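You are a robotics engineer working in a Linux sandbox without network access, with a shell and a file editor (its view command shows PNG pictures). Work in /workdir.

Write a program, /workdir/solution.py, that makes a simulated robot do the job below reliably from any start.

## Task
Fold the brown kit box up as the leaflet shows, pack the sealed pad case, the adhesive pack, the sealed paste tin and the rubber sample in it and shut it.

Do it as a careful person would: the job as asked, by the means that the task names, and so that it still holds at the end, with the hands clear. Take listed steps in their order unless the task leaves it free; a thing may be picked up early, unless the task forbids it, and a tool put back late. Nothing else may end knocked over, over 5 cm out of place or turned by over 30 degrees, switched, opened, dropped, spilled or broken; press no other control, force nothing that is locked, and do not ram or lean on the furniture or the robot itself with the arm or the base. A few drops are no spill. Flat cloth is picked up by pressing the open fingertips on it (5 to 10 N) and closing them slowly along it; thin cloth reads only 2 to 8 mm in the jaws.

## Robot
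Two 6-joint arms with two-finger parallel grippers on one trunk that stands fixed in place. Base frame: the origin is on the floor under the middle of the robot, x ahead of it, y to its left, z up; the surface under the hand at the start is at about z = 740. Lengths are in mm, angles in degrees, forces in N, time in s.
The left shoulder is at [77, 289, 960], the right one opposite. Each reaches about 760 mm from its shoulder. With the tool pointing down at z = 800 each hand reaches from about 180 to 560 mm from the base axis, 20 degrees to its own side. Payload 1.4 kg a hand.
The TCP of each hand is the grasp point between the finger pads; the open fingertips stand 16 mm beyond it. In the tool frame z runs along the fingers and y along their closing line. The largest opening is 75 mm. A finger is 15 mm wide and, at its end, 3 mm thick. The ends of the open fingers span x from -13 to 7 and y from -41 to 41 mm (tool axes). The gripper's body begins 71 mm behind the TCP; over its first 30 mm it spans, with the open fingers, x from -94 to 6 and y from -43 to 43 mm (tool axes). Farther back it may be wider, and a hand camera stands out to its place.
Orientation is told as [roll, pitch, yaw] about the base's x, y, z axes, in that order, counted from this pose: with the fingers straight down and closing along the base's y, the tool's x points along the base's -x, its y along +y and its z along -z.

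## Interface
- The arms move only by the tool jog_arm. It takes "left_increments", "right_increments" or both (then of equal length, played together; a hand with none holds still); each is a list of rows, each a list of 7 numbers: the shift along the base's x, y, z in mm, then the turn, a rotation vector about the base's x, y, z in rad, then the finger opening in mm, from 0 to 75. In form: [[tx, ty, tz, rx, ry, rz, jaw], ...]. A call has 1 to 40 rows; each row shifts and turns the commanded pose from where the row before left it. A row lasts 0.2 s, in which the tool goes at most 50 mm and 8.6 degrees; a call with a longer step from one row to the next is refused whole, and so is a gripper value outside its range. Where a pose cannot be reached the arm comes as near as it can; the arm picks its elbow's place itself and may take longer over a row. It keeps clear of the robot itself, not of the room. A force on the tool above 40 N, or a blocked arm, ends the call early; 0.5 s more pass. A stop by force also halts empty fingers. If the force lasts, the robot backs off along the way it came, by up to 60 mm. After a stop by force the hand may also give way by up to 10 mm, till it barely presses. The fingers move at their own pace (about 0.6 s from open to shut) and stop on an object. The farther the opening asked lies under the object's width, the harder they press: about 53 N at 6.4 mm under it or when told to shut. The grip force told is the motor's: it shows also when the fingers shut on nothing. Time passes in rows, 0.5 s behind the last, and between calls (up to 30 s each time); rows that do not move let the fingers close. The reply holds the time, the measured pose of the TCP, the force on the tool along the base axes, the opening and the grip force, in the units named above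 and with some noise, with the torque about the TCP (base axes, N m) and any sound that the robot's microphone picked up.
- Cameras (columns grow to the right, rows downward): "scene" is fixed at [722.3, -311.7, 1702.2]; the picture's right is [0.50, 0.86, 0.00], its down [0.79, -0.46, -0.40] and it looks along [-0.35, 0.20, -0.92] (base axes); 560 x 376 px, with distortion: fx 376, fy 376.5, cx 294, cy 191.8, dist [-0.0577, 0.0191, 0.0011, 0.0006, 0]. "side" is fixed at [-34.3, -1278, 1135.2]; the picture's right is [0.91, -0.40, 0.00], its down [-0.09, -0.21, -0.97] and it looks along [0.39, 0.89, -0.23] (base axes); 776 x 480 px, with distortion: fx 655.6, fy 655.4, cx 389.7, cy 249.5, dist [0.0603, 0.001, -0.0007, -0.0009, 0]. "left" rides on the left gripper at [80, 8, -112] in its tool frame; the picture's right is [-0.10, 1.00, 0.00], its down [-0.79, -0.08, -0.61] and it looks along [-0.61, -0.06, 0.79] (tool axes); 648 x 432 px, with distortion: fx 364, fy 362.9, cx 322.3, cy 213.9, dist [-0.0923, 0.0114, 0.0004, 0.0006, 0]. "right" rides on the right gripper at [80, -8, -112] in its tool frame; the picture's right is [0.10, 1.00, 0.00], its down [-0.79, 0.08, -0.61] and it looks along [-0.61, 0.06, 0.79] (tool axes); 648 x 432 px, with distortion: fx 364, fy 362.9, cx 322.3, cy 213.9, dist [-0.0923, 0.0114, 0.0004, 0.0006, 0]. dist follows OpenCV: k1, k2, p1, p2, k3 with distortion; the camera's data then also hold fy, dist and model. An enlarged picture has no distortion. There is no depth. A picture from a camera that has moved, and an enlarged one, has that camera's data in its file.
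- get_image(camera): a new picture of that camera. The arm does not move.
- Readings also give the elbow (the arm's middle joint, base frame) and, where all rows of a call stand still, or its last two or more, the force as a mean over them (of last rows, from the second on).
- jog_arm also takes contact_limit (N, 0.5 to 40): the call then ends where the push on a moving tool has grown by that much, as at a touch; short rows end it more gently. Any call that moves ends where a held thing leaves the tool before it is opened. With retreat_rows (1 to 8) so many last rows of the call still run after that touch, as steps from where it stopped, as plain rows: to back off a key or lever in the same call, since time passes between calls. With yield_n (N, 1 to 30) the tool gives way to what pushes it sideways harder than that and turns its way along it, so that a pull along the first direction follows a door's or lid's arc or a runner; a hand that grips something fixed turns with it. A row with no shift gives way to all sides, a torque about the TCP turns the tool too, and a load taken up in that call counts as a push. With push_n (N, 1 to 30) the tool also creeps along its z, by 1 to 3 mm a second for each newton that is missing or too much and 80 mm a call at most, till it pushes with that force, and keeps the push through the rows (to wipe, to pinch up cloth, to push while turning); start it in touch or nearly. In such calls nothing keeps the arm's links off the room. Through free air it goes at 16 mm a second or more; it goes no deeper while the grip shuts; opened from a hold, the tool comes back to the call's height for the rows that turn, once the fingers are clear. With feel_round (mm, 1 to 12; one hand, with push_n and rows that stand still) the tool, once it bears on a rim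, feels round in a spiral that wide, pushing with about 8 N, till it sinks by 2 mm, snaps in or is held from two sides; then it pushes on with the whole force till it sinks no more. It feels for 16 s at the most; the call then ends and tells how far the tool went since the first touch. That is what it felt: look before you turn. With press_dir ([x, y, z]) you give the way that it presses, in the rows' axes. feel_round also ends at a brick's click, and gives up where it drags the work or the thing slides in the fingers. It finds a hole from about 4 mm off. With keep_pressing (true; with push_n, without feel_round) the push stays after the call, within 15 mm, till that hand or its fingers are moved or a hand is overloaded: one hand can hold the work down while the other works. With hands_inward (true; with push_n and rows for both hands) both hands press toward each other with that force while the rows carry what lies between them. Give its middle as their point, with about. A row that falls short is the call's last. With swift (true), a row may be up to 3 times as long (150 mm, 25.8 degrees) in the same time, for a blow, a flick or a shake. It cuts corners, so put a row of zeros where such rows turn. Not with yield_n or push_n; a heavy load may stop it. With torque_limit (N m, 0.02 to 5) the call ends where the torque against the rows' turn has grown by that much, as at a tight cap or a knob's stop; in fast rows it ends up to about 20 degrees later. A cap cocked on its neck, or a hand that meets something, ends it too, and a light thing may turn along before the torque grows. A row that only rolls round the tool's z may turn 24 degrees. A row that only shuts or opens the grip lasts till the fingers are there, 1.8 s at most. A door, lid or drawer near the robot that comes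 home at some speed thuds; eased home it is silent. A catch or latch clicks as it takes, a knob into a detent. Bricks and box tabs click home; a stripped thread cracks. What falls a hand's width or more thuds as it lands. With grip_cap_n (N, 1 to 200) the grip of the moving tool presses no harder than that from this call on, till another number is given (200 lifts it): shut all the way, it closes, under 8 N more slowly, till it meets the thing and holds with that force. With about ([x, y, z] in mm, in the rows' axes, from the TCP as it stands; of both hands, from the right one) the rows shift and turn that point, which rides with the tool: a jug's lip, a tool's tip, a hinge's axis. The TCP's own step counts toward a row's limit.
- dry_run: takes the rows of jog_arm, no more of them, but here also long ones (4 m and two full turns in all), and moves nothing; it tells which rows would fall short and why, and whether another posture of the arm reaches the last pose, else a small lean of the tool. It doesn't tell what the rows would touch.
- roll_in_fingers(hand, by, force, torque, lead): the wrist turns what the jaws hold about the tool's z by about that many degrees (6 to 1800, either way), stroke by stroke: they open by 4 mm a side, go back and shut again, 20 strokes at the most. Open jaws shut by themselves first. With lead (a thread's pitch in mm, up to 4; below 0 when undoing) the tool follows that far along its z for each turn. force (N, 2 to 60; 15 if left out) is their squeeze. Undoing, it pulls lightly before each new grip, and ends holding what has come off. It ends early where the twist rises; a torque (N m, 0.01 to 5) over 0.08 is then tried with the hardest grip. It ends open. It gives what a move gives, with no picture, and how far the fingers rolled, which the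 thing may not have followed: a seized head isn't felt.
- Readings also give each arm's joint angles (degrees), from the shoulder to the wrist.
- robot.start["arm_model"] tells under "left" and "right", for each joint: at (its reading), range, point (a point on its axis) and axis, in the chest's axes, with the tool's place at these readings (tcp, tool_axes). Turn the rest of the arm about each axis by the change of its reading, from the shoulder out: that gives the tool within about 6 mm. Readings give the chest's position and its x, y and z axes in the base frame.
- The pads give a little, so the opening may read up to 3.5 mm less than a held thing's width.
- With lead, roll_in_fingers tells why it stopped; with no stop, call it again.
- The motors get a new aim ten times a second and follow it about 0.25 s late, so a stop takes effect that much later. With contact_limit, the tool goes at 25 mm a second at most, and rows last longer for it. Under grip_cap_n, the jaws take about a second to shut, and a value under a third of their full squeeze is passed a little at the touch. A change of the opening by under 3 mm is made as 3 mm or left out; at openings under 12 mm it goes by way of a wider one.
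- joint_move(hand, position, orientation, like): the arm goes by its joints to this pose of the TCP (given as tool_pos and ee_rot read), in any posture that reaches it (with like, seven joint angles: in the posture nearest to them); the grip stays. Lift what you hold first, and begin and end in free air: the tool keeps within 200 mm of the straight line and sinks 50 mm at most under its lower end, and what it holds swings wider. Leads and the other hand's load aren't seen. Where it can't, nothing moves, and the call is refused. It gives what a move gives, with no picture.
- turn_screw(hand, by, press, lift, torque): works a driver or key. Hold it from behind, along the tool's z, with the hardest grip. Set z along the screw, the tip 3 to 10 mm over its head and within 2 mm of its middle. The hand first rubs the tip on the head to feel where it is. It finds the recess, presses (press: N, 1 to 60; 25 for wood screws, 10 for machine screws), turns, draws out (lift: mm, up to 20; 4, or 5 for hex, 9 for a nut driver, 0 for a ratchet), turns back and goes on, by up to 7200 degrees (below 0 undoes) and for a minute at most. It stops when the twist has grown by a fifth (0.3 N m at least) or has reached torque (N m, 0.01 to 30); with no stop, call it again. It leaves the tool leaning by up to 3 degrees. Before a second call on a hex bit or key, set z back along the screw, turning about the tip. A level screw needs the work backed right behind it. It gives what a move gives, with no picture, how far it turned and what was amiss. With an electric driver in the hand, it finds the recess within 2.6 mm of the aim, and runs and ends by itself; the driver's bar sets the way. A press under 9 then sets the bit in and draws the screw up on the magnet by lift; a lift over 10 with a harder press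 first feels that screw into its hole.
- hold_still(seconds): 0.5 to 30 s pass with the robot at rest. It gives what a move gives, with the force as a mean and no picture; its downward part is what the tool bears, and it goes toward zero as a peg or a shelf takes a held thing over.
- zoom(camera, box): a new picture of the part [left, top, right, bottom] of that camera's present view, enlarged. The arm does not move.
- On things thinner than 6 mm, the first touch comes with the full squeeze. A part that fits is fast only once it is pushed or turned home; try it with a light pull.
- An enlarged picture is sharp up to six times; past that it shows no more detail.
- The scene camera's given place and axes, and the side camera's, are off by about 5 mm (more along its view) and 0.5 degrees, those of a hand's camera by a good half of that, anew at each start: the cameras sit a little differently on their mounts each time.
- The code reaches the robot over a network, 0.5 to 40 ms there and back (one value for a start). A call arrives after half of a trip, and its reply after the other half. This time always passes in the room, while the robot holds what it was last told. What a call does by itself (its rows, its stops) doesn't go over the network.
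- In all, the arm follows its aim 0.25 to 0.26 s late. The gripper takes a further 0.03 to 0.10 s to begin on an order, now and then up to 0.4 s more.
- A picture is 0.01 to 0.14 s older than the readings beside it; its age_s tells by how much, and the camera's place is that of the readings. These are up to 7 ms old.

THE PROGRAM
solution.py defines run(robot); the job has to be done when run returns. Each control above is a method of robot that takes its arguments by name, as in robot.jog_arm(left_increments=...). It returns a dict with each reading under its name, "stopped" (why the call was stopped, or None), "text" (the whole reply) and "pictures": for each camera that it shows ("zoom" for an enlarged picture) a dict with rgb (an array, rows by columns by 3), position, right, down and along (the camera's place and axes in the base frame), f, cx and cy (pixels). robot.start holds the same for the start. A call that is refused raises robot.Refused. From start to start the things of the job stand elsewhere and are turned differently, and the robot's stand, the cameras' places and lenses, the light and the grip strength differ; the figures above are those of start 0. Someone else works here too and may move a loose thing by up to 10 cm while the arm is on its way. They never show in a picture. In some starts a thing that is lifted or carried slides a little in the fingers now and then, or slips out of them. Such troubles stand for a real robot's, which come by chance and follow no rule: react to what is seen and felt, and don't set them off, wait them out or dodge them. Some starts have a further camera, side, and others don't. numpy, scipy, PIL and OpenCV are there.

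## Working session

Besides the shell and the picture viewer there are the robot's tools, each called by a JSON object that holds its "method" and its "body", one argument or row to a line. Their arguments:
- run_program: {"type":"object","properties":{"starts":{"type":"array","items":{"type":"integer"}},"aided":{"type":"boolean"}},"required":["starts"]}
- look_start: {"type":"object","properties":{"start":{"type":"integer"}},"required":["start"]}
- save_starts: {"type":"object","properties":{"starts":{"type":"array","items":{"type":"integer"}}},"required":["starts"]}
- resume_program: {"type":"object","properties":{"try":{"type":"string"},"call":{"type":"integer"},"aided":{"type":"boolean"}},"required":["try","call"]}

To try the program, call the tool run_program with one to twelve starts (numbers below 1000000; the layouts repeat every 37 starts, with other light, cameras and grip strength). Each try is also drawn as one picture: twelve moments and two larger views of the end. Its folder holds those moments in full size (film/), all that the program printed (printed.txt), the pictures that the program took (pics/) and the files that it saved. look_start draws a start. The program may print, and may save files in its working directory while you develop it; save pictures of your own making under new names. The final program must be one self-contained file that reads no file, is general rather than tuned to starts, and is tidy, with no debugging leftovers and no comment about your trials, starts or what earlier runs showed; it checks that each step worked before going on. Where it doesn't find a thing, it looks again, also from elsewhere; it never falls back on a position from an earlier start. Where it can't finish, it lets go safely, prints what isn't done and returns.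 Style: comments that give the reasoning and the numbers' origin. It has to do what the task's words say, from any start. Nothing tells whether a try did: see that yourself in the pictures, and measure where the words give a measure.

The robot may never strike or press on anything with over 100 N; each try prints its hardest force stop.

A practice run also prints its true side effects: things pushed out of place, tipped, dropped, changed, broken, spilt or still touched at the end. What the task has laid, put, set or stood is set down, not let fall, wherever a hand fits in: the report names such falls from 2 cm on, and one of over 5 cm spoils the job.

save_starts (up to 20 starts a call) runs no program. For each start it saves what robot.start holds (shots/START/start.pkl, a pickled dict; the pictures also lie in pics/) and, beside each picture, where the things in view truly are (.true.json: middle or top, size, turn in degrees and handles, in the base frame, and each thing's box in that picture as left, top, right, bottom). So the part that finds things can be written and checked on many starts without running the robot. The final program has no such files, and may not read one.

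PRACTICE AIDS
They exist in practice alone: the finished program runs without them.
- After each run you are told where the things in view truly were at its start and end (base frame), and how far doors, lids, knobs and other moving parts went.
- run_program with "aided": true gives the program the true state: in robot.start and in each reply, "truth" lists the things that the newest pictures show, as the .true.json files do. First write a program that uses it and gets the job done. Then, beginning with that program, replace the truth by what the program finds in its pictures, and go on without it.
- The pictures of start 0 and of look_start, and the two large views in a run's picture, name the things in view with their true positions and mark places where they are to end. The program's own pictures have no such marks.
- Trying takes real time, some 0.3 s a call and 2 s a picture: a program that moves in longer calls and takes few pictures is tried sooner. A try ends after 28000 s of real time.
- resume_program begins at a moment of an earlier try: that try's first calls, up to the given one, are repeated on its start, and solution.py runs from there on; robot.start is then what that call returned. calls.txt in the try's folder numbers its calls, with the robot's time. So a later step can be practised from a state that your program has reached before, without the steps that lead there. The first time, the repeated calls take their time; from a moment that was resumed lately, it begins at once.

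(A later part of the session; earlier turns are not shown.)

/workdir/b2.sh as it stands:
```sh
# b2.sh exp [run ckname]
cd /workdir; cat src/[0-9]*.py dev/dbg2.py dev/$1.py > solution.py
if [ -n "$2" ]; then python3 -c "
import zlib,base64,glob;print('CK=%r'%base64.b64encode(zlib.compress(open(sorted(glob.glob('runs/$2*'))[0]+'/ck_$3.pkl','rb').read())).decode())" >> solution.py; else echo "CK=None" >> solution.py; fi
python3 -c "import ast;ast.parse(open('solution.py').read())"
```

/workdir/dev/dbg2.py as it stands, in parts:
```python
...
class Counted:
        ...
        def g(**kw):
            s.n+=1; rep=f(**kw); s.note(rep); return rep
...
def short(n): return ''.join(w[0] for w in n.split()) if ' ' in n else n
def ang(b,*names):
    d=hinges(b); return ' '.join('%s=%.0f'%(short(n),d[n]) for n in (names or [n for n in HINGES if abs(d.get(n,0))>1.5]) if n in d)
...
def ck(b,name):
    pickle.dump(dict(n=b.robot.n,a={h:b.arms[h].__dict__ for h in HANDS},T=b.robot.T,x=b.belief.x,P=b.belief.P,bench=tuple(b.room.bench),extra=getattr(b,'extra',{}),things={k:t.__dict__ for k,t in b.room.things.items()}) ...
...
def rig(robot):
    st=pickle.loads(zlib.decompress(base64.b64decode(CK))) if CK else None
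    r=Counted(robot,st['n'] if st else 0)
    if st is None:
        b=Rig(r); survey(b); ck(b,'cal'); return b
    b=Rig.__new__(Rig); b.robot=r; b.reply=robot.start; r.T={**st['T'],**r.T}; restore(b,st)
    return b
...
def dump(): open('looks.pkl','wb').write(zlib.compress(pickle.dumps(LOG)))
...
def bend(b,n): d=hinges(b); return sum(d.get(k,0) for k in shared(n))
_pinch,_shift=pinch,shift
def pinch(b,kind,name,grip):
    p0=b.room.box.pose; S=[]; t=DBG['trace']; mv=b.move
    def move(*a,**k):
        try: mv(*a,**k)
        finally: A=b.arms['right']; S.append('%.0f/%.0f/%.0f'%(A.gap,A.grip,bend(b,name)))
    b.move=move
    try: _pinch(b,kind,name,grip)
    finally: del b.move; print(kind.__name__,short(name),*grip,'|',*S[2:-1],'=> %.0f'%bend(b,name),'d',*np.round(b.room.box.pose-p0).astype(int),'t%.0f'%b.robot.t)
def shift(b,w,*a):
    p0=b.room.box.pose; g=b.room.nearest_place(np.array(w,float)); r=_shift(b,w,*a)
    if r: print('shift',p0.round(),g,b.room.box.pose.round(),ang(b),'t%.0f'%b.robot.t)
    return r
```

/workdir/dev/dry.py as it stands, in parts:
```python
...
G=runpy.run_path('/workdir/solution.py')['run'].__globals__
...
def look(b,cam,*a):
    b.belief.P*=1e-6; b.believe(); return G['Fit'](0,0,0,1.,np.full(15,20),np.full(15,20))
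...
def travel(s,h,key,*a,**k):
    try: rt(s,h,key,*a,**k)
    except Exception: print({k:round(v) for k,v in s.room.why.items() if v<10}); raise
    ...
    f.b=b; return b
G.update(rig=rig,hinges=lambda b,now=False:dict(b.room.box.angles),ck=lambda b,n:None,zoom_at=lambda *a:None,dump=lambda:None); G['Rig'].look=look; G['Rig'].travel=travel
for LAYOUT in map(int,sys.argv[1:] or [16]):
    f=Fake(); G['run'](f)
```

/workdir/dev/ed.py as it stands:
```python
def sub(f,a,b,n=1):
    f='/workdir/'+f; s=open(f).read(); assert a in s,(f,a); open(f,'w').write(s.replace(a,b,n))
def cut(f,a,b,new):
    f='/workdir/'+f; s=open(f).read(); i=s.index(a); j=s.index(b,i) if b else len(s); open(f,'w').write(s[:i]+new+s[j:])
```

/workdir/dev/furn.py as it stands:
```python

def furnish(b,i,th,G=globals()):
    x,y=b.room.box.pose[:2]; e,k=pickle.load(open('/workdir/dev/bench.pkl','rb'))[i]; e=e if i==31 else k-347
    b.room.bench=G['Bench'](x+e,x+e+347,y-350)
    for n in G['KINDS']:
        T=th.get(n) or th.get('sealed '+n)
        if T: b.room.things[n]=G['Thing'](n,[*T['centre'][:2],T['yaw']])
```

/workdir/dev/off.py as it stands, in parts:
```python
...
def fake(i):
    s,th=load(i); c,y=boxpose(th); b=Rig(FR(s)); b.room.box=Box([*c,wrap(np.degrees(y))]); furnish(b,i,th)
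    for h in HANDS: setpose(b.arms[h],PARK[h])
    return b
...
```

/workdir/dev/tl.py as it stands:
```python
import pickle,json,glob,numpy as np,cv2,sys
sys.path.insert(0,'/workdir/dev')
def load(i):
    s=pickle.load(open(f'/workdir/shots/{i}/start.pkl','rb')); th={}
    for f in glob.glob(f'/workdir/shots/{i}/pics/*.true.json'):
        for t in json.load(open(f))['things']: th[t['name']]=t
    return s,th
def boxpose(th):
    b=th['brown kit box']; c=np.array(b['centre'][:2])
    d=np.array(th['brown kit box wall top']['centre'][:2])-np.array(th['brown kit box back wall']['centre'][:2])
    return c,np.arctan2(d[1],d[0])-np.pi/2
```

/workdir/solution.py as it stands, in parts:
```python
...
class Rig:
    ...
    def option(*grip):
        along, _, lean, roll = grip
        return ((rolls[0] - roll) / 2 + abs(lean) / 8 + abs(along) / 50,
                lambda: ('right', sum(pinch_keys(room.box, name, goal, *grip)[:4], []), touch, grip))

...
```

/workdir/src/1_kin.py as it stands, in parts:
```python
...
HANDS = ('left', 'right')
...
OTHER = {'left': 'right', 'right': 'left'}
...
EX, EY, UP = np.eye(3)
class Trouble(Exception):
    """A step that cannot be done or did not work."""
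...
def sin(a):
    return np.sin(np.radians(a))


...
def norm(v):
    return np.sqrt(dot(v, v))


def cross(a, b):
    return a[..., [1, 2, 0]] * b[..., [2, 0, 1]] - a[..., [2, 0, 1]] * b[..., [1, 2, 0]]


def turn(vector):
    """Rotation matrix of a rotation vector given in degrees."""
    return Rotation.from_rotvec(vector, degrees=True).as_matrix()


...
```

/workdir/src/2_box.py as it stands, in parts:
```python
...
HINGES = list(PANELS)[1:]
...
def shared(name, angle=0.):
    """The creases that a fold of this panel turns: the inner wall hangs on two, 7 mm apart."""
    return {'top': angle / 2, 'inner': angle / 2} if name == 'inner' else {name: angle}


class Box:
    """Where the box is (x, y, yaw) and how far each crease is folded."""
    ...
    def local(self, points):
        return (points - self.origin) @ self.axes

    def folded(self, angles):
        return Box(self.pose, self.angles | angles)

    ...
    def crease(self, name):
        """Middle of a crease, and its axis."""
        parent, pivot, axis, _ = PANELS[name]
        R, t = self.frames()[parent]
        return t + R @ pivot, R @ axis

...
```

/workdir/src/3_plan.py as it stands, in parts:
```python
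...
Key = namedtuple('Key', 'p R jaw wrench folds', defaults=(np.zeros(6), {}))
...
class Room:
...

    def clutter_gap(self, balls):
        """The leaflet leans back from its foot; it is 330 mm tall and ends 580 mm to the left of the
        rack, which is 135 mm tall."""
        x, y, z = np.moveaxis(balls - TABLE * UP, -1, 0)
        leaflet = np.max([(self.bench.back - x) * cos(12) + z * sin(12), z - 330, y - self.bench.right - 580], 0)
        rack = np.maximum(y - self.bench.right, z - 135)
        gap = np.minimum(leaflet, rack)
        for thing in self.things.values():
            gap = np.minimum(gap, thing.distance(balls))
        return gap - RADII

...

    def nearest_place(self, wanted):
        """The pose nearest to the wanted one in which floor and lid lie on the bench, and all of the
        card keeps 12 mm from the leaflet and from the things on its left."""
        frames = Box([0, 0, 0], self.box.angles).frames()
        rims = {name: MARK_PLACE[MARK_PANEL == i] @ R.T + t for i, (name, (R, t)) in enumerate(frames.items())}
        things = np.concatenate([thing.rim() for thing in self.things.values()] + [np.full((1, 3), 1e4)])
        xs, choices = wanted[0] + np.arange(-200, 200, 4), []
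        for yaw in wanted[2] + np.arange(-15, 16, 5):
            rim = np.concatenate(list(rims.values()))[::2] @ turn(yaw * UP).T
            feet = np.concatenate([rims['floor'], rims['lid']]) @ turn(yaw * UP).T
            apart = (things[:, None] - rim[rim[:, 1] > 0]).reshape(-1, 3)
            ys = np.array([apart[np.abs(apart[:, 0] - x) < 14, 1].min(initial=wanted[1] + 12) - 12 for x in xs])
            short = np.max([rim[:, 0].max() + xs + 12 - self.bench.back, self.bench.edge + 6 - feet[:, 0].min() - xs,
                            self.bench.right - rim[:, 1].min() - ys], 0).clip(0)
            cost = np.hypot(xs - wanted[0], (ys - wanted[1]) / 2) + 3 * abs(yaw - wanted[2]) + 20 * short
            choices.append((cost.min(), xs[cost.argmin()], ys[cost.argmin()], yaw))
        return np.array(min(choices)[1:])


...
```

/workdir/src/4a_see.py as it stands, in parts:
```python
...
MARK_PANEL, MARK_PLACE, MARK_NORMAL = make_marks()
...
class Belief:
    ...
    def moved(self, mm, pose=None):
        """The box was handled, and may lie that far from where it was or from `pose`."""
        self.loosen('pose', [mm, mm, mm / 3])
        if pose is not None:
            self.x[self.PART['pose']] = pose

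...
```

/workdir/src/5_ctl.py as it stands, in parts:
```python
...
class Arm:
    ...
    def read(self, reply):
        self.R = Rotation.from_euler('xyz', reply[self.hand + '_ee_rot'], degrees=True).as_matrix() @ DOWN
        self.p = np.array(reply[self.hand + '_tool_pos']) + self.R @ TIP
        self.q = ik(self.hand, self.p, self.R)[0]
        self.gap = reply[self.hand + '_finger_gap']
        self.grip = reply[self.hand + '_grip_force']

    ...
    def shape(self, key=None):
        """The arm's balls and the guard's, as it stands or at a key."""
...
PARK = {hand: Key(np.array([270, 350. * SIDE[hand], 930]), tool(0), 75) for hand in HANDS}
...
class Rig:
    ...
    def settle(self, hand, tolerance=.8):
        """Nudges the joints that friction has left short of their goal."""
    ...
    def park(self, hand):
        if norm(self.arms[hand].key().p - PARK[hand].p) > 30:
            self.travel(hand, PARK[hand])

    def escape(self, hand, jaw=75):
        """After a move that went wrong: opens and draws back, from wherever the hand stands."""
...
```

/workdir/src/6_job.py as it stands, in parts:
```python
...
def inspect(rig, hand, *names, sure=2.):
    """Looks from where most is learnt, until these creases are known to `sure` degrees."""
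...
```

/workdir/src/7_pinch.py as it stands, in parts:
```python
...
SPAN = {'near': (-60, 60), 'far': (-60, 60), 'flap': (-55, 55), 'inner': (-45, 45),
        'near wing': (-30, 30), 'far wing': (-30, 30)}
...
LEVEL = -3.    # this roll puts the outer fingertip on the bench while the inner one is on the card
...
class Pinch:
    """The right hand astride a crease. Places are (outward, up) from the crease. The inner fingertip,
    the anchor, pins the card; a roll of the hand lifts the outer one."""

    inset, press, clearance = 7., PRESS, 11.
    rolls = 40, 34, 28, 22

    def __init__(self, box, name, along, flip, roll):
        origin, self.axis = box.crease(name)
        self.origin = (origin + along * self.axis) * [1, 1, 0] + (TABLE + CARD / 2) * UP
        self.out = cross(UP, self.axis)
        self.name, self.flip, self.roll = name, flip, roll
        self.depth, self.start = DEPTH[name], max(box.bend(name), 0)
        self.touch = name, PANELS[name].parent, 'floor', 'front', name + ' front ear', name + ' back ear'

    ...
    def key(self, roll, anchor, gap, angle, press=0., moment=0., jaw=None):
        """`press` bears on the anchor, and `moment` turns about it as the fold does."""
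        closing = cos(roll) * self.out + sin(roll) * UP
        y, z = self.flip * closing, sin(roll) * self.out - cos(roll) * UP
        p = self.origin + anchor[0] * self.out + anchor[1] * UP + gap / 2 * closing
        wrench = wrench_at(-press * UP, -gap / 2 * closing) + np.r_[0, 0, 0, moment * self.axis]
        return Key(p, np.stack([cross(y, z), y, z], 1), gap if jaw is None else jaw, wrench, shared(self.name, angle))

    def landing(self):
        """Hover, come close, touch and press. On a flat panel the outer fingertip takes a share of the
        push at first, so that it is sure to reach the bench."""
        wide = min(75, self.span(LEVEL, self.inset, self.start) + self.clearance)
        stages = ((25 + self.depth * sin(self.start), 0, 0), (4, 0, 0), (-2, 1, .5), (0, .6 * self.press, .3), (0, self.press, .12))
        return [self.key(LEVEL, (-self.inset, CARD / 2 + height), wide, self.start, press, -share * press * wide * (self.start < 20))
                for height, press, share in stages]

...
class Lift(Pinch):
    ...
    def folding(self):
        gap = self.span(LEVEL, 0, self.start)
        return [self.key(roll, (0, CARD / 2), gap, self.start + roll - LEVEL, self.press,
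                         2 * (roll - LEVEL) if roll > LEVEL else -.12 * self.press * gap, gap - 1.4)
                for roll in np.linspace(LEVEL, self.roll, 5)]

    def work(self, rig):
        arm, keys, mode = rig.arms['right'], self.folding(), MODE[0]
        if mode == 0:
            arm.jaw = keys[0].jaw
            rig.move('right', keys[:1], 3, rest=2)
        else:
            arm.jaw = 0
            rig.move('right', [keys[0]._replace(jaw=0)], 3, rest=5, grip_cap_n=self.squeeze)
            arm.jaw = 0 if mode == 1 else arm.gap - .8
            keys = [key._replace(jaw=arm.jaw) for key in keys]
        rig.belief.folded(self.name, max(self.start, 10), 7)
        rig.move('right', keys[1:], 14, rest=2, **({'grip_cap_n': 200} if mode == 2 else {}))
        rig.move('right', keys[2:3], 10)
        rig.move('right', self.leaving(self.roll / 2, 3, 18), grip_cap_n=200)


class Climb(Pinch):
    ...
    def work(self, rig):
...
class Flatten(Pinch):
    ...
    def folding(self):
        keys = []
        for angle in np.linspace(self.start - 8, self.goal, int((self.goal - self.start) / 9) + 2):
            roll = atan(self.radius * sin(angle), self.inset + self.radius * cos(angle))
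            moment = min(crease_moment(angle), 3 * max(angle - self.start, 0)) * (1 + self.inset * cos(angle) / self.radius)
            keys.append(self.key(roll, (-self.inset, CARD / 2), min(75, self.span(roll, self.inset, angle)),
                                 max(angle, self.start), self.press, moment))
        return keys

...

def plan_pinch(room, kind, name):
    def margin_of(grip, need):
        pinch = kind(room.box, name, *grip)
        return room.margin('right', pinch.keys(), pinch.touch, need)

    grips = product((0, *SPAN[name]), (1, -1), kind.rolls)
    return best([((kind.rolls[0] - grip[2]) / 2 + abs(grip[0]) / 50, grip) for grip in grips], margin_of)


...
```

```bash
cd /workdir; python3 - <<'E'
exec(open('/workdir/dev/ed.py').read())
cut('src/3_plan.py','    def nearest_place',None,'''    def places(self):
        """Poses to which the box could be slid: well on the bench, clear of leaflet and rack, and as far
        to the left as the things there allow, or part of that way."""
        frames = Box([0, 0, 0], self.box.angles).frames()
        rims = np.concatenate([MARK_PLACE[MARK_PANEL == i] @ R.T + t for i, (R, t) in enumerate(frames.values())])
        things = np.concatenate([thing.rim() for thing in self.things.values()] + [np.full((1, 3), 1e4)])
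        for yaw in (0, -12, 10):
            rim = rims @ turn(yaw * UP).T
            apart = (things[:, None] - rim[rim[:, 1] > 0]).reshape(-1, 3)
            nearest = self.bench.edge + 50 + max(0, -220 * sin(yaw))
            for x in np.arange(self.bench.back - 10 - rim[:, 0].max(), max(nearest, 320), -20):
                left = min(apart[np.abs(apart[:, 0] - x) < 10, 1].min(initial=np.inf) - 5, self.bench.right + 500)
                right = self.bench.right - 10 - rim[:, 1].min()
                yield from (np.array([x, y, yaw]) for y in np.arange(left, right, -50))


def best(options, margin_of, floor=-np.inf, enough=8.):
    """Of (cost, choice) the choice with most room less its cost, and that score, if it is over `floor`.
    Room beyond `enough` is no gain; the model is a little stout, so 4 mm less than none will do."""
    chosen, score = None, floor
    for cost, choice in sorted(options, key=lambda option: option[0]):
        if enough - cost <= score:
            break
        margin = margin_of(choice, max(min(score + cost, (score + cost) / 4), -4))
        if margin > -4 and min(margin, 4 * margin, enough) - cost > score:
            chosen, score = choice, min(margin, 4 * margin, enough) - cost
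    return chosen, score
''')
s=open('/workdir/src/7_pinch.py').read()
s=s.replace("rig.move('right'","rig.move(self.hand").replace("rig.arms['right']","rig.arms[self.hand]").replace("box, name, along, flip, roll","box, name, hand, along, flip, roll")
s=s.replace("self.name, self.flip, self.roll = name, flip, roll","self.name, self.hand, self.flip, self.roll = name, hand, flip, roll").replace("The right hand astride","A hand astride")
s=s.replace("gap, self.start + roll - LEVEL, self.press,\n","gap, self.start + roll - LEVEL, self.press - max(roll, 0) / 7,\n")
s=s.replace("max(angle, self.start), self.press, moment))","max(angle, self.start), self.press - roll / 12, moment))")
s=s[:s.index('def plan_pinch')]+'''def plan_pinch(room, box, floor, kind, name):
    def margin_of(grip, need):
        pinch = kind(box, name, *grip)
        return min(pinch.origin[0] - room.bench.edge - 6,
                   room.margin(pinch.hand, pinch.keys(), pinch.touch, need, box=box, other=room.parked(OTHER[pinch.hand])))

    grips = product(HANDS if name == 'inner' else ['right'], (0, *SPAN[name]), (1, -1), kind.rolls)
    return best([((kind.rolls[0] - grip[3]) / 3 + abs(grip[1]) / 50, grip) for grip in grips], margin_of, floor)


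def arrive(rig, hand, key):
    """Goes to a pose over the work and looks from there, which takes out what is left of the arm's
    error. False if the box no longer lies where the move was planned for."""
    planned = rig.room.box
    rig.park(OTHER[hand])
    rig.travel(hand, key, 1)
    return rig.look(hand) is not None and norm(rig.room.box.local(key.p) - planned.local(key.p)) < 15


def pinch(rig, kind, name, grip):
    hand = grip[0]
    if arrive(rig, hand, kind(rig.room.box, name, *grip).landing()[0]):
        action = kind(rig.room.box, name, *grip)
        try:
            rig.move(hand, action.landing()[1:2], rest=1)
            rig.settle(hand)
            rig.move(hand, action.landing()[2:], 4)
            action.work(rig)
        except Stopped as stop:
            print(stop)
            rig.escape(hand)
            rig.belief.moved(8)
        rig.belief.moved(6)
    inspect(rig, hand, name)


def wall_keys(box, name, along, flip, lean):
    """Over a standing wall, astride it, and shut on it. A wall that leans out is pulled upright."""
    origin, axis = box.crease(name)
    out = cross(UP, axis)
    R = turn(lean * out) @ np.stack([-flip * axis, flip * out, -UP], 1)
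    p = origin + along * axis + 32 * UP
    return [Key(p + 12 * out + 45 * UP, R, 75), Key(p + 12 * out, R, 75), Key(p + 4 * out, R, 30), Key(p, R, 0)]


def plan_shift(room, goal):
    def margin_of(grip, need):
        touch = grip[0], grip[0] + ' front ear', grip[0] + ' back ear', 'top', 'inner'
        return min(room.margin('right', wall_keys(box, *grip), touch, need, box=box, other=room.parked('left'))
                   for box in (room.box, Box(goal, room.box.angles)))

    walls = [name for name in ('near', 'far') if room.box.angles[name] > 50]
    return best([(abs(grip[1]) / 50 + abs(grip[3]) / 5, grip)
                 for grip in product(walls, (0, -50, 50), (1, -1), (0, 20, -20))], margin_of)[0]


def shift(rig, goal, grip):
    """Takes the box by a standing wall and slides it."""
    room, arm, planned = rig.room, rig.arms['right'], rig.room.box
    if arrive(rig, 'right', wall_keys(planned, *grip)[0]):
        keys = wall_keys(room.box, *grip)
        try:
            rig.move('right', keys[1:2])
            rig.move('right', keys[2:], 4, rest=3, grip_cap_n=30)
            if 1 < arm.gap < 4:
                keys = wall_keys(Box(goal, room.box.angles), *grip)
                rig.belief.moved(0, (goal + planned.pose) / 2)
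                rig.move('right', keys[3:], 6, rest=1)
                rig.belief.moved(0, goal)
            rig.move('right', keys[1:2], 6, rest=1, grip_cap_n=200)
            rig.move('right', keys[:1])
        except Stopped as stop:
            print(stop)
            rig.escape('right')
            rig.belief.moved(25)
        rig.belief.moved(8)
        rig.belief.folded(grip[0], planned.angles[grip[0]], 3)
    inspect(rig, 'right')


def make_room(rig, planner, *task, good=-1.):
    """A plan for the task. If there is no good one, the box is first slid to where there is."""
    room = rig.room
    for _ in range(3):
        plan, score = planner(room, room.box, -np.inf, *task)
        move, score = None, score + 3
        if plan is not None and score - 3 > good:
            break
        costs = [(norm((pose - room.box.pose) * [1, 1, 2]) / 50 + abs(pose[2]) / 6, pose) for pose in room.places()]
        for cost, pose in sorted(costs, key=lambda place: place[0]):
            there, gain = planner(room, Box(pose, room.box.angles), score + cost, *task)
            grip = there and plan_shift(room, pose)
            if grip:
                move, score = (pose, grip), gain - cost
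        if move is None:
            break
        shift(rig, *move)
        good = -12
    else:
        plan = planner(room, room.box, -np.inf, *task)[0]
    if plan is None:
        raise Trouble(f'no room for the hands ({task[-1]})')
    return plan


def raise_panel(rig, name, enough):
    """Pinches a panel, in whichever way its angle allows, until it stays at the angle wanted."""
    for _ in range(14):
        angle = rig.room.box.bend(name)
        if angle >= enough:
            return
        kind = Lift if angle < 12.5 else Climb if angle < 56 else Flatten
        pinch(rig, kind, name, make_room(rig, plan_pinch, kind, name))
    raise Trouble(f'the {name} panel does not stay up')


def raise_sides(rig):
    """The wall with more room comes first; the box can then be slid by it to make room for the other."""
    room = rig.room
    for name in sorted(('far', 'near'), key=lambda name: -min(plan_pinch(room, room.box, -99, kind, name)[1] for kind in (Lift, Climb))
                       - 4 * (name == 'far')):
        raise_panel(rig, name, 56)
'''
open('/workdir/src/7_pinch.py','w').write(s)
sub('src/3_plan.py','''    def clutter_gap(''','''    def parked(self, hand):
        return self.arms[hand].shape(PARK[hand])

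    def clutter_gap(''')
s=open('/workdir/dev/dbg2.py').read()
s=s[:s.index('def shift(b,w')].replace("A=b.arms['right']; S.append","A=b.arms[grip[0]]; S.append").replace("short(name),*grip,","short(name),grip[0][0],*grip[1:],")+'''def shift(b,g,grip):
    p0=b.room.box.pose; _shift(b,g,grip); print('shift',*grip,p0.round(),g.round(),b.room.box.pose.round(),ang(b),'t%.0f'%b.robot.t)
'''
open('/workdir/dev/dbg2.py','w').write(s)
E
cat > /tmp/t.py <<'E'
exec(open('/workdir/dev/off.py').read())
MODE=[0]; OUT=[]
def shift(b,g,grip): b.room.box=Box(g,b.room.box.angles); OUT.append('>%.0f,%.0f,%.0f'%tuple(g))
def pinch(b,kind,n,g):
    OUT.append('%s%s%d'%(kind.__name__[0],'l'*(g[0]=='left'),g[3])); b.room.box=b.room.box.folded(shared(n,{Lift:15,Climb:68,Flatten:100}[kind]))
for i in map(int,sys.argv[1:]):
    b=fake(i); R=b.room; t0=time.time(); B0=R.box; OUT.clear()
    try:
        raise_sides(b); OUT.append('|'); R.box=R.box.folded({k:80 for k in HINGES if k.endswith(' ear')})
        raise_panel(b,'inner',56); OUT.append('|'); R.box=R.box.folded({'near':90,'far':90,'front':90,'top':90,'inner':90})
        for n in ('near wing','far wing','flap'): raise_panel(b,n,95)
    except Trouble as e: OUT.append(str(e))
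    print(i,B0.pose.round(),*OUT,'%.0fs'%(time.time()-t0))
E
(timeout 500 python3 -u /tmp/t.py $(seq 0 18) > /tmp/a1 2>&1 & timeout 500 python3 -u /tmp/t.py $(seq 19 36) > /tmp/a2 2>&1; wait); cat /tmp/a1 /tmp/a2
```

```text
0 [ 434. -173.    2.] L40 C40 L40 C34 | L22 C28 | L40 C34 F34 L40 C40 F40 >465,-125,0 L40 C40 F40 2s
1 [ 487. -228.   19.] L34 C28 >423,-194,0 L40 C40 | L22 C28 | >455,-178,0 L34 C28 F28 L28 C40 F34 L40 C40 F40 3s
2 [ 380. -113.   11.] L40 C40 >416,-90,0 L40 C34 | Ll22 Cl22 | L40 C34 F34 L40 C40 F40 >415,-33,0 L40 C40 F40 3s
3 [410. -85.  -3.] L40 C40 L40 C34 | Ll22 Cl22 | L40 C40 F40 L40 C40 F40 >395,-39,0 L40 C40 F40 2s
4 [ 342. -186.    9.] L40 C40 no room for the hands (near) 2s
5 [ 395. -190.  -15.] L40 C40 L40 C40 | L22 C28 | >415,-151,0 L40 C34 F34 L40 C40 F40 L40 C40 F40 1s
6 [435. -67. -14.] L40 C34 >355,-72,0 L40 C40 | Ll22 Cl22 | >407,-67,0 L40 C40 F34 L40 C40 F34 >406,-17,0 L40 C40 F40 4s
7 [ 404. -225.  -10.] L40 C40 L40 C40 | >396,-232,0 L22 C28 | L40 C34 F40 L40 C40 F40 >415,-176,0 L40 C40 F40 6s
8 [ 367. -127.  -18.] L40 C40 L40 C40 | Ll22 C28 | >405,-97,0 L40 C40 F40 >365,-77,0 L40 C40 F34 L40 C40 F40 3s
9 [ 427. -192.   13.] L40 C40 L40 C34 | L22 C28 | L34 C28 F28 >427,-172,0 L40 C40 F40 >426,-122,0 L40 C40 F40 2s
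10 [ 435. -178.   -4.] L40 C40 L40 C34 | L22 C28 | L40 C34 F34 L40 C40 F40 >444,-128,0 L40 C40 F40 2s
11 [ 403. -174.  -35.] L40 C40 L40 C40 | L22 C22 | >417,-151,0 L40 C34 F34 L40 C40 F40 >416,-101,0 L40 C40 F40 2s
12 [446. -69.   4.] L34 C28 >354,-50,0 L40 C40 | Ll22 Cl22 | >406,-48,0 L40 C40 F34 L40 C40 F40 >405,2,0 L40 C40 F40 5s
13 [ 413. -274.    7.] L40 C40 L40 C40 | L22 C22 | L34 C28 F28 >395,-238,0 L40 C40 F40 >394,-188,0 L40 C40 F40 3s
14 [442. -72.  -9.] L34 C28 L40 >415,-53,0 C40 | Ll22 Cl28 | L40 C34 F34 L40 C40 F34 >425,4,0 L40 C40 F40 4s
15 [ 440. -104.   15.] L34 C28 >354,-76,0 L40 C40 | >366,-75,0 Ll22 C28 | >406,-70,0 L40 C40 F34 L40 C40 F40 >405,-20,0 L40 C40 F40 9s
16 [ 397. -194.   -0.] L40 C40 >415,-172,0 L40 C34 | L22 C28 | L40 C34 F34 L40 C40 F40 >394,-120,0 L40 C40 F40 2s
17 [ 504. -156.   -3.] L34 C22 >404,-164,0 L40 C40 | L22 C22 | >410,-106,10 L40 C34 F34 L40 C40 F40 L40 C40 F40 3s
18 [349. -91.   9.] L40 C40 no room for the hands (near) 1s
19 [ 460. -237.  -30.] L40 C40 L40 C34 | >506,-233,0 L22 C28 | L28 C22 F22 >406,-231,0 L40 C40 F40 >425,-188,0 L40 C40 F40 6s
20 [ 418. -260.   -9.] L40 C40 L40 C40 | L22 C28 | L40 C40 F34 L40 C40 F40 >415,-186,0 L40 C40 F40 2s
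21 [ 432. -239.  -10.] L40 C40 L40 C34 | L22 C28 | L40 C34 F34 L40 C40 F40 >475,-179,0 L40 C40 F40 3s
22 [ 344. -228.   -1.] L40 C40 >408,-181,0 L40 C40 | L22 C22 | L40 C40 F34 >368,-178,0 L40 C40 F40 L40 C40 F40 4s
23 [ 490. -192.    2.] L34 C28 >404,-163,0 L40 C40 | >416,-161,0 L22 C28 | >410,-113,10 L40 C34 F34 L40 C40 F40 L40 C40 F40 8s
24 [401. -66. -16.] L40 C40 L40 C40 | Ll22 Cl28 | >415,-35,0 L40 C34 F34 L40 C40 F40 >414,15,0 L40 C40 F40 3s
25 [ 510. -188.  -32.] L34 C28 >406,-191,0 L40 C40 | >418,-191,0 L22 C28 | >412,-141,10 L40 C34 F34 L28 C40 F40 L40 C40 F40 7s
26 [ 443. -145.   -6.] L40 C34 >385,-124,0 L40 C40 | Ll22 C28 | >417,-120,0 L40 C34 F34 L40 C40 F40 >416,-70,0 L40 C40 F40 4s
27 [ 498. -229.  -24.] L34 C28 >424,-235,0 L40 C40 | L22 C28 | >456,-231,0 L34 C28 F28 >416,-179,0 L40 C40 F40 L40 C40 F40 3s
28 [410. -86.   4.] L28 C40 L40 C34 | Ll22 Cl22 | L40 C34 F34 L40 C40 F34 >395,-11,0 L40 C40 F40 4s
29 [475. -53.   4.] L34 C22 >375,-38,0 L40 C40 | Ll22 Cl28 | >407,-34,0 L40 C40 F34 L40 C40 F40 >406,16,0 L40 C40 F40 5s
30 [528. -64. -18.] no room for the hands (far) 1s
31 [ 380. -146.   -4.] L40 C40 >415,-150,0 L40 C34 | >395,-150,0 Ll22 C28 | L40 C40 F40 L40 C40 F40 >394,-99,0 L40 C40 F40 6s
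32 [ 421. -223.    3.] L40 C40 L40 C34 | L22 C28 | L34 C28 F34 L22 C40 F40 >426,-147,0 L40 C40 F40 3s
33 [ 395. -208.  -20.] L40 C40 L40 C40 | L22 C28 | >415,-191,0 L40 C34 F34 L40 C40 F40 >414,-141,0 L40 C40 F40 2s
34 [ 414. -182.    0.] L40 C40 L40 C34 | L22 C28 | L40 C34 F34 L40 C40 F40 >415,-115,0 L40 C40 F40 2s
35 [ 452. -202.  -18.] L40 C40 L40 C34 | >446,-211,0 L22 C28 | L40 C34 F28 L22 C40 F40 >445,-152,0 L40 C40 F40 6s
36 [ 324. -185.   -5.] L40 C40 >403,-168,-12 L40 C40 | L22 C28 | >406,-186,0 L40 C40 F34 >366,-192,0 L40 C40 F40 >385,-139,0 L40 C40 F40 4s
```

```bash
cd /workdir; cat > dev/y1.py <<'E'
def run(robot):
    b=rig(robot); print(b.room.box.pose,np.array(b.room.bench),list(b.room.things)); k=int(abs(b.room.box.pose[1]))
    for i,(n,e) in enumerate((('far',56),('near',56),('inner',40),('near wing',92),('far wing',92),('flap',92))):
        MODE[0]=(i+k)%3; print('mode',MODE[0])
        try: raise_panel(b,n,e)
        except Trouble as e: print('TROUBLE',e); b.escape('right')
        if i==1: ck(b,'sides')
    dump()
E
sh b2.sh y1; sed -i 's/G.update(rig=rig,/G.update(rig=rig,/' dev/dry.py; timeout 300 python3 dev/dry.py 0 2>&1 | tail -30 | cut -c1-200
```

```text
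Lift nw r 30 1 40 | 2/0/10 1/0/10 1/0/10 => 10 d 0 0 0 t892
Lift nw r 30 1 40 | 2/0/10 1/0/10 1/0/10 => 10 d 0 0 0 t910
Lift nw r 30 1 40 | 2/0/10 1/0/10 1/0/10 => 10 d 0 0 0 t932
Lift nw r 30 1 40 | 2/0/10 1/0/10 1/0/10 => 10 d 0 0 0 t954
Lift nw r 30 1 40 | 2/0/10 1/0/10 1/0/10 => 10 d 0 0 0 t972
Lift nw r 30 1 40 | 2/0/10 1/0/10 1/0/10 => 10 d 0 0 0 t990
Lift nw r 30 1 40 | 2/0/10 1/0/10 1/0/10 => 10 d 0 0 0 t1008
Lift nw r 30 1 40 | 2/0/10 1/0/10 1/0/10 => 10 d 0 0 0 t1029
Lift nw r 30 1 40 | 2/0/10 1/0/10 1/0/10 => 10 d 0 0 0 t1047
Lift nw r 30 1 40 | 2/0/10 1/0/10 1/0/10 => 10 d 0 0 0 t1065
Lift nw r 30 1 40 | 2/0/10 1/0/10 1/0/10 => 10 d 0 0 0 t1086
TROUBLE the near wing panel does not stay up
mode 0
Lift fw r -30 1 40 | 43/0/0 43/0/0 43/0/0 => 10 d 0 0 0 t1111
Lift fw r -30 -1 28 | 43/0/10 43/0/10 43/0/10 => 10 d 0 0 0 t1132
Lift fw r -30 -1 28 | 43/0/10 43/0/10 43/0/10 => 10 d 0 0 0 t1151
Lift fw r -30 -1 28 | 43/0/10 43/0/10 43/0/10 => 10 d 0 0 0 t1170
Lift fw r -30 -1 28 | 43/0/10 43/0/10 43/0/10 => 10 d 0 0 0 t1190
Lift fw r -30 -1 28 | 43/0/10 43/0/10 43/0/10 => 10 d 0 0 0 t1209
Lift fw r -30 -1 28 | 43/0/10 43/0/10 43/0/10 => 10 d 0 0 0 t1228
Lift fw r -30 -1 28 | 43/0/10 43/0/10 43/0/10 => 10 d 0 0 0 t1246
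Lift fw r -30 -1 28 | 43/0/10 43/0/10 43/0/10 => 10 d 0 0 0 t1266
Lift fw r -30 -1 28 | 43/0/10 43/0/10 43/0/10 => 10 d 0 0 0 t1285
Lift fw r -30 -1 28 | 43/0/10 43/0/10 43/0/10 => 10 d 0 0 0 t1304
Lift fw r -30 -1 28 | 43/0/10 43/0/10 43/0/10 => 10 d 0 0 0 t1326
Lift fw r -30 -1 28 | 43/0/10 43/0/10 43/0/10 => 10 d 0 0 0 t1348
Lift fw r -30 -1 28 | 43/0/10 43/0/10 43/0/10 => 10 d 0 0 0 t1369
TROUBLE the far wing panel does not stay up
mode 1
TROUBLE no room for the hands (flap)
```

```bash
cd /workdir; python3 - <<'E'
exec(open('/workdir/dev/ed.py').read())
sub('dev/dry.py',"for LAYOUT in","""lw=G['Lift'].work
def work(s,b): lw(s,b); b.belief.folded(s.name,15,3)
G['Lift'].work=work
for LAYOUT in""")
E
timeout 300 python3 dev/dry.py 0 2>&1 | tail -8 | cut -c1-150
```

```text
Lift fw r -30 1 40 | 43/0/0 43/0/0 43/0/0 => 15 d 0 0 0 t244
Climb fw r 0 -1 40 | 2/0/15 2/0/15 2/0/15 2/0/15 2/0/15 75/0/15 => 71 d 0 0 0 t274
Flatten fw r 0 1 40 | 30/0/71 63/0/71 => 94 d 0 0 0 t313
mode 1
shift near 0 1 0 [ 434. -173.    2.] [ 428. -105.    0.] [ 428. -105.    0.] top=35 inner=35 near=67 nw=94 far=71 fw=94 t331
Lift flap r 55 -1 40 | 2/0/0 2/0/0 2/0/0 => 15 d 0 0 0 t350
Climb flap r 0 -1 40 | 2/0/15 2/0/15 2/0/15 2/0/15 2/0/15 75/0/15 => 71 d 0 0 0 t377
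Flatten flap r 55 -1 40 | 29/0/71 64/0/71 => 94 d 0 0 0 t411
```

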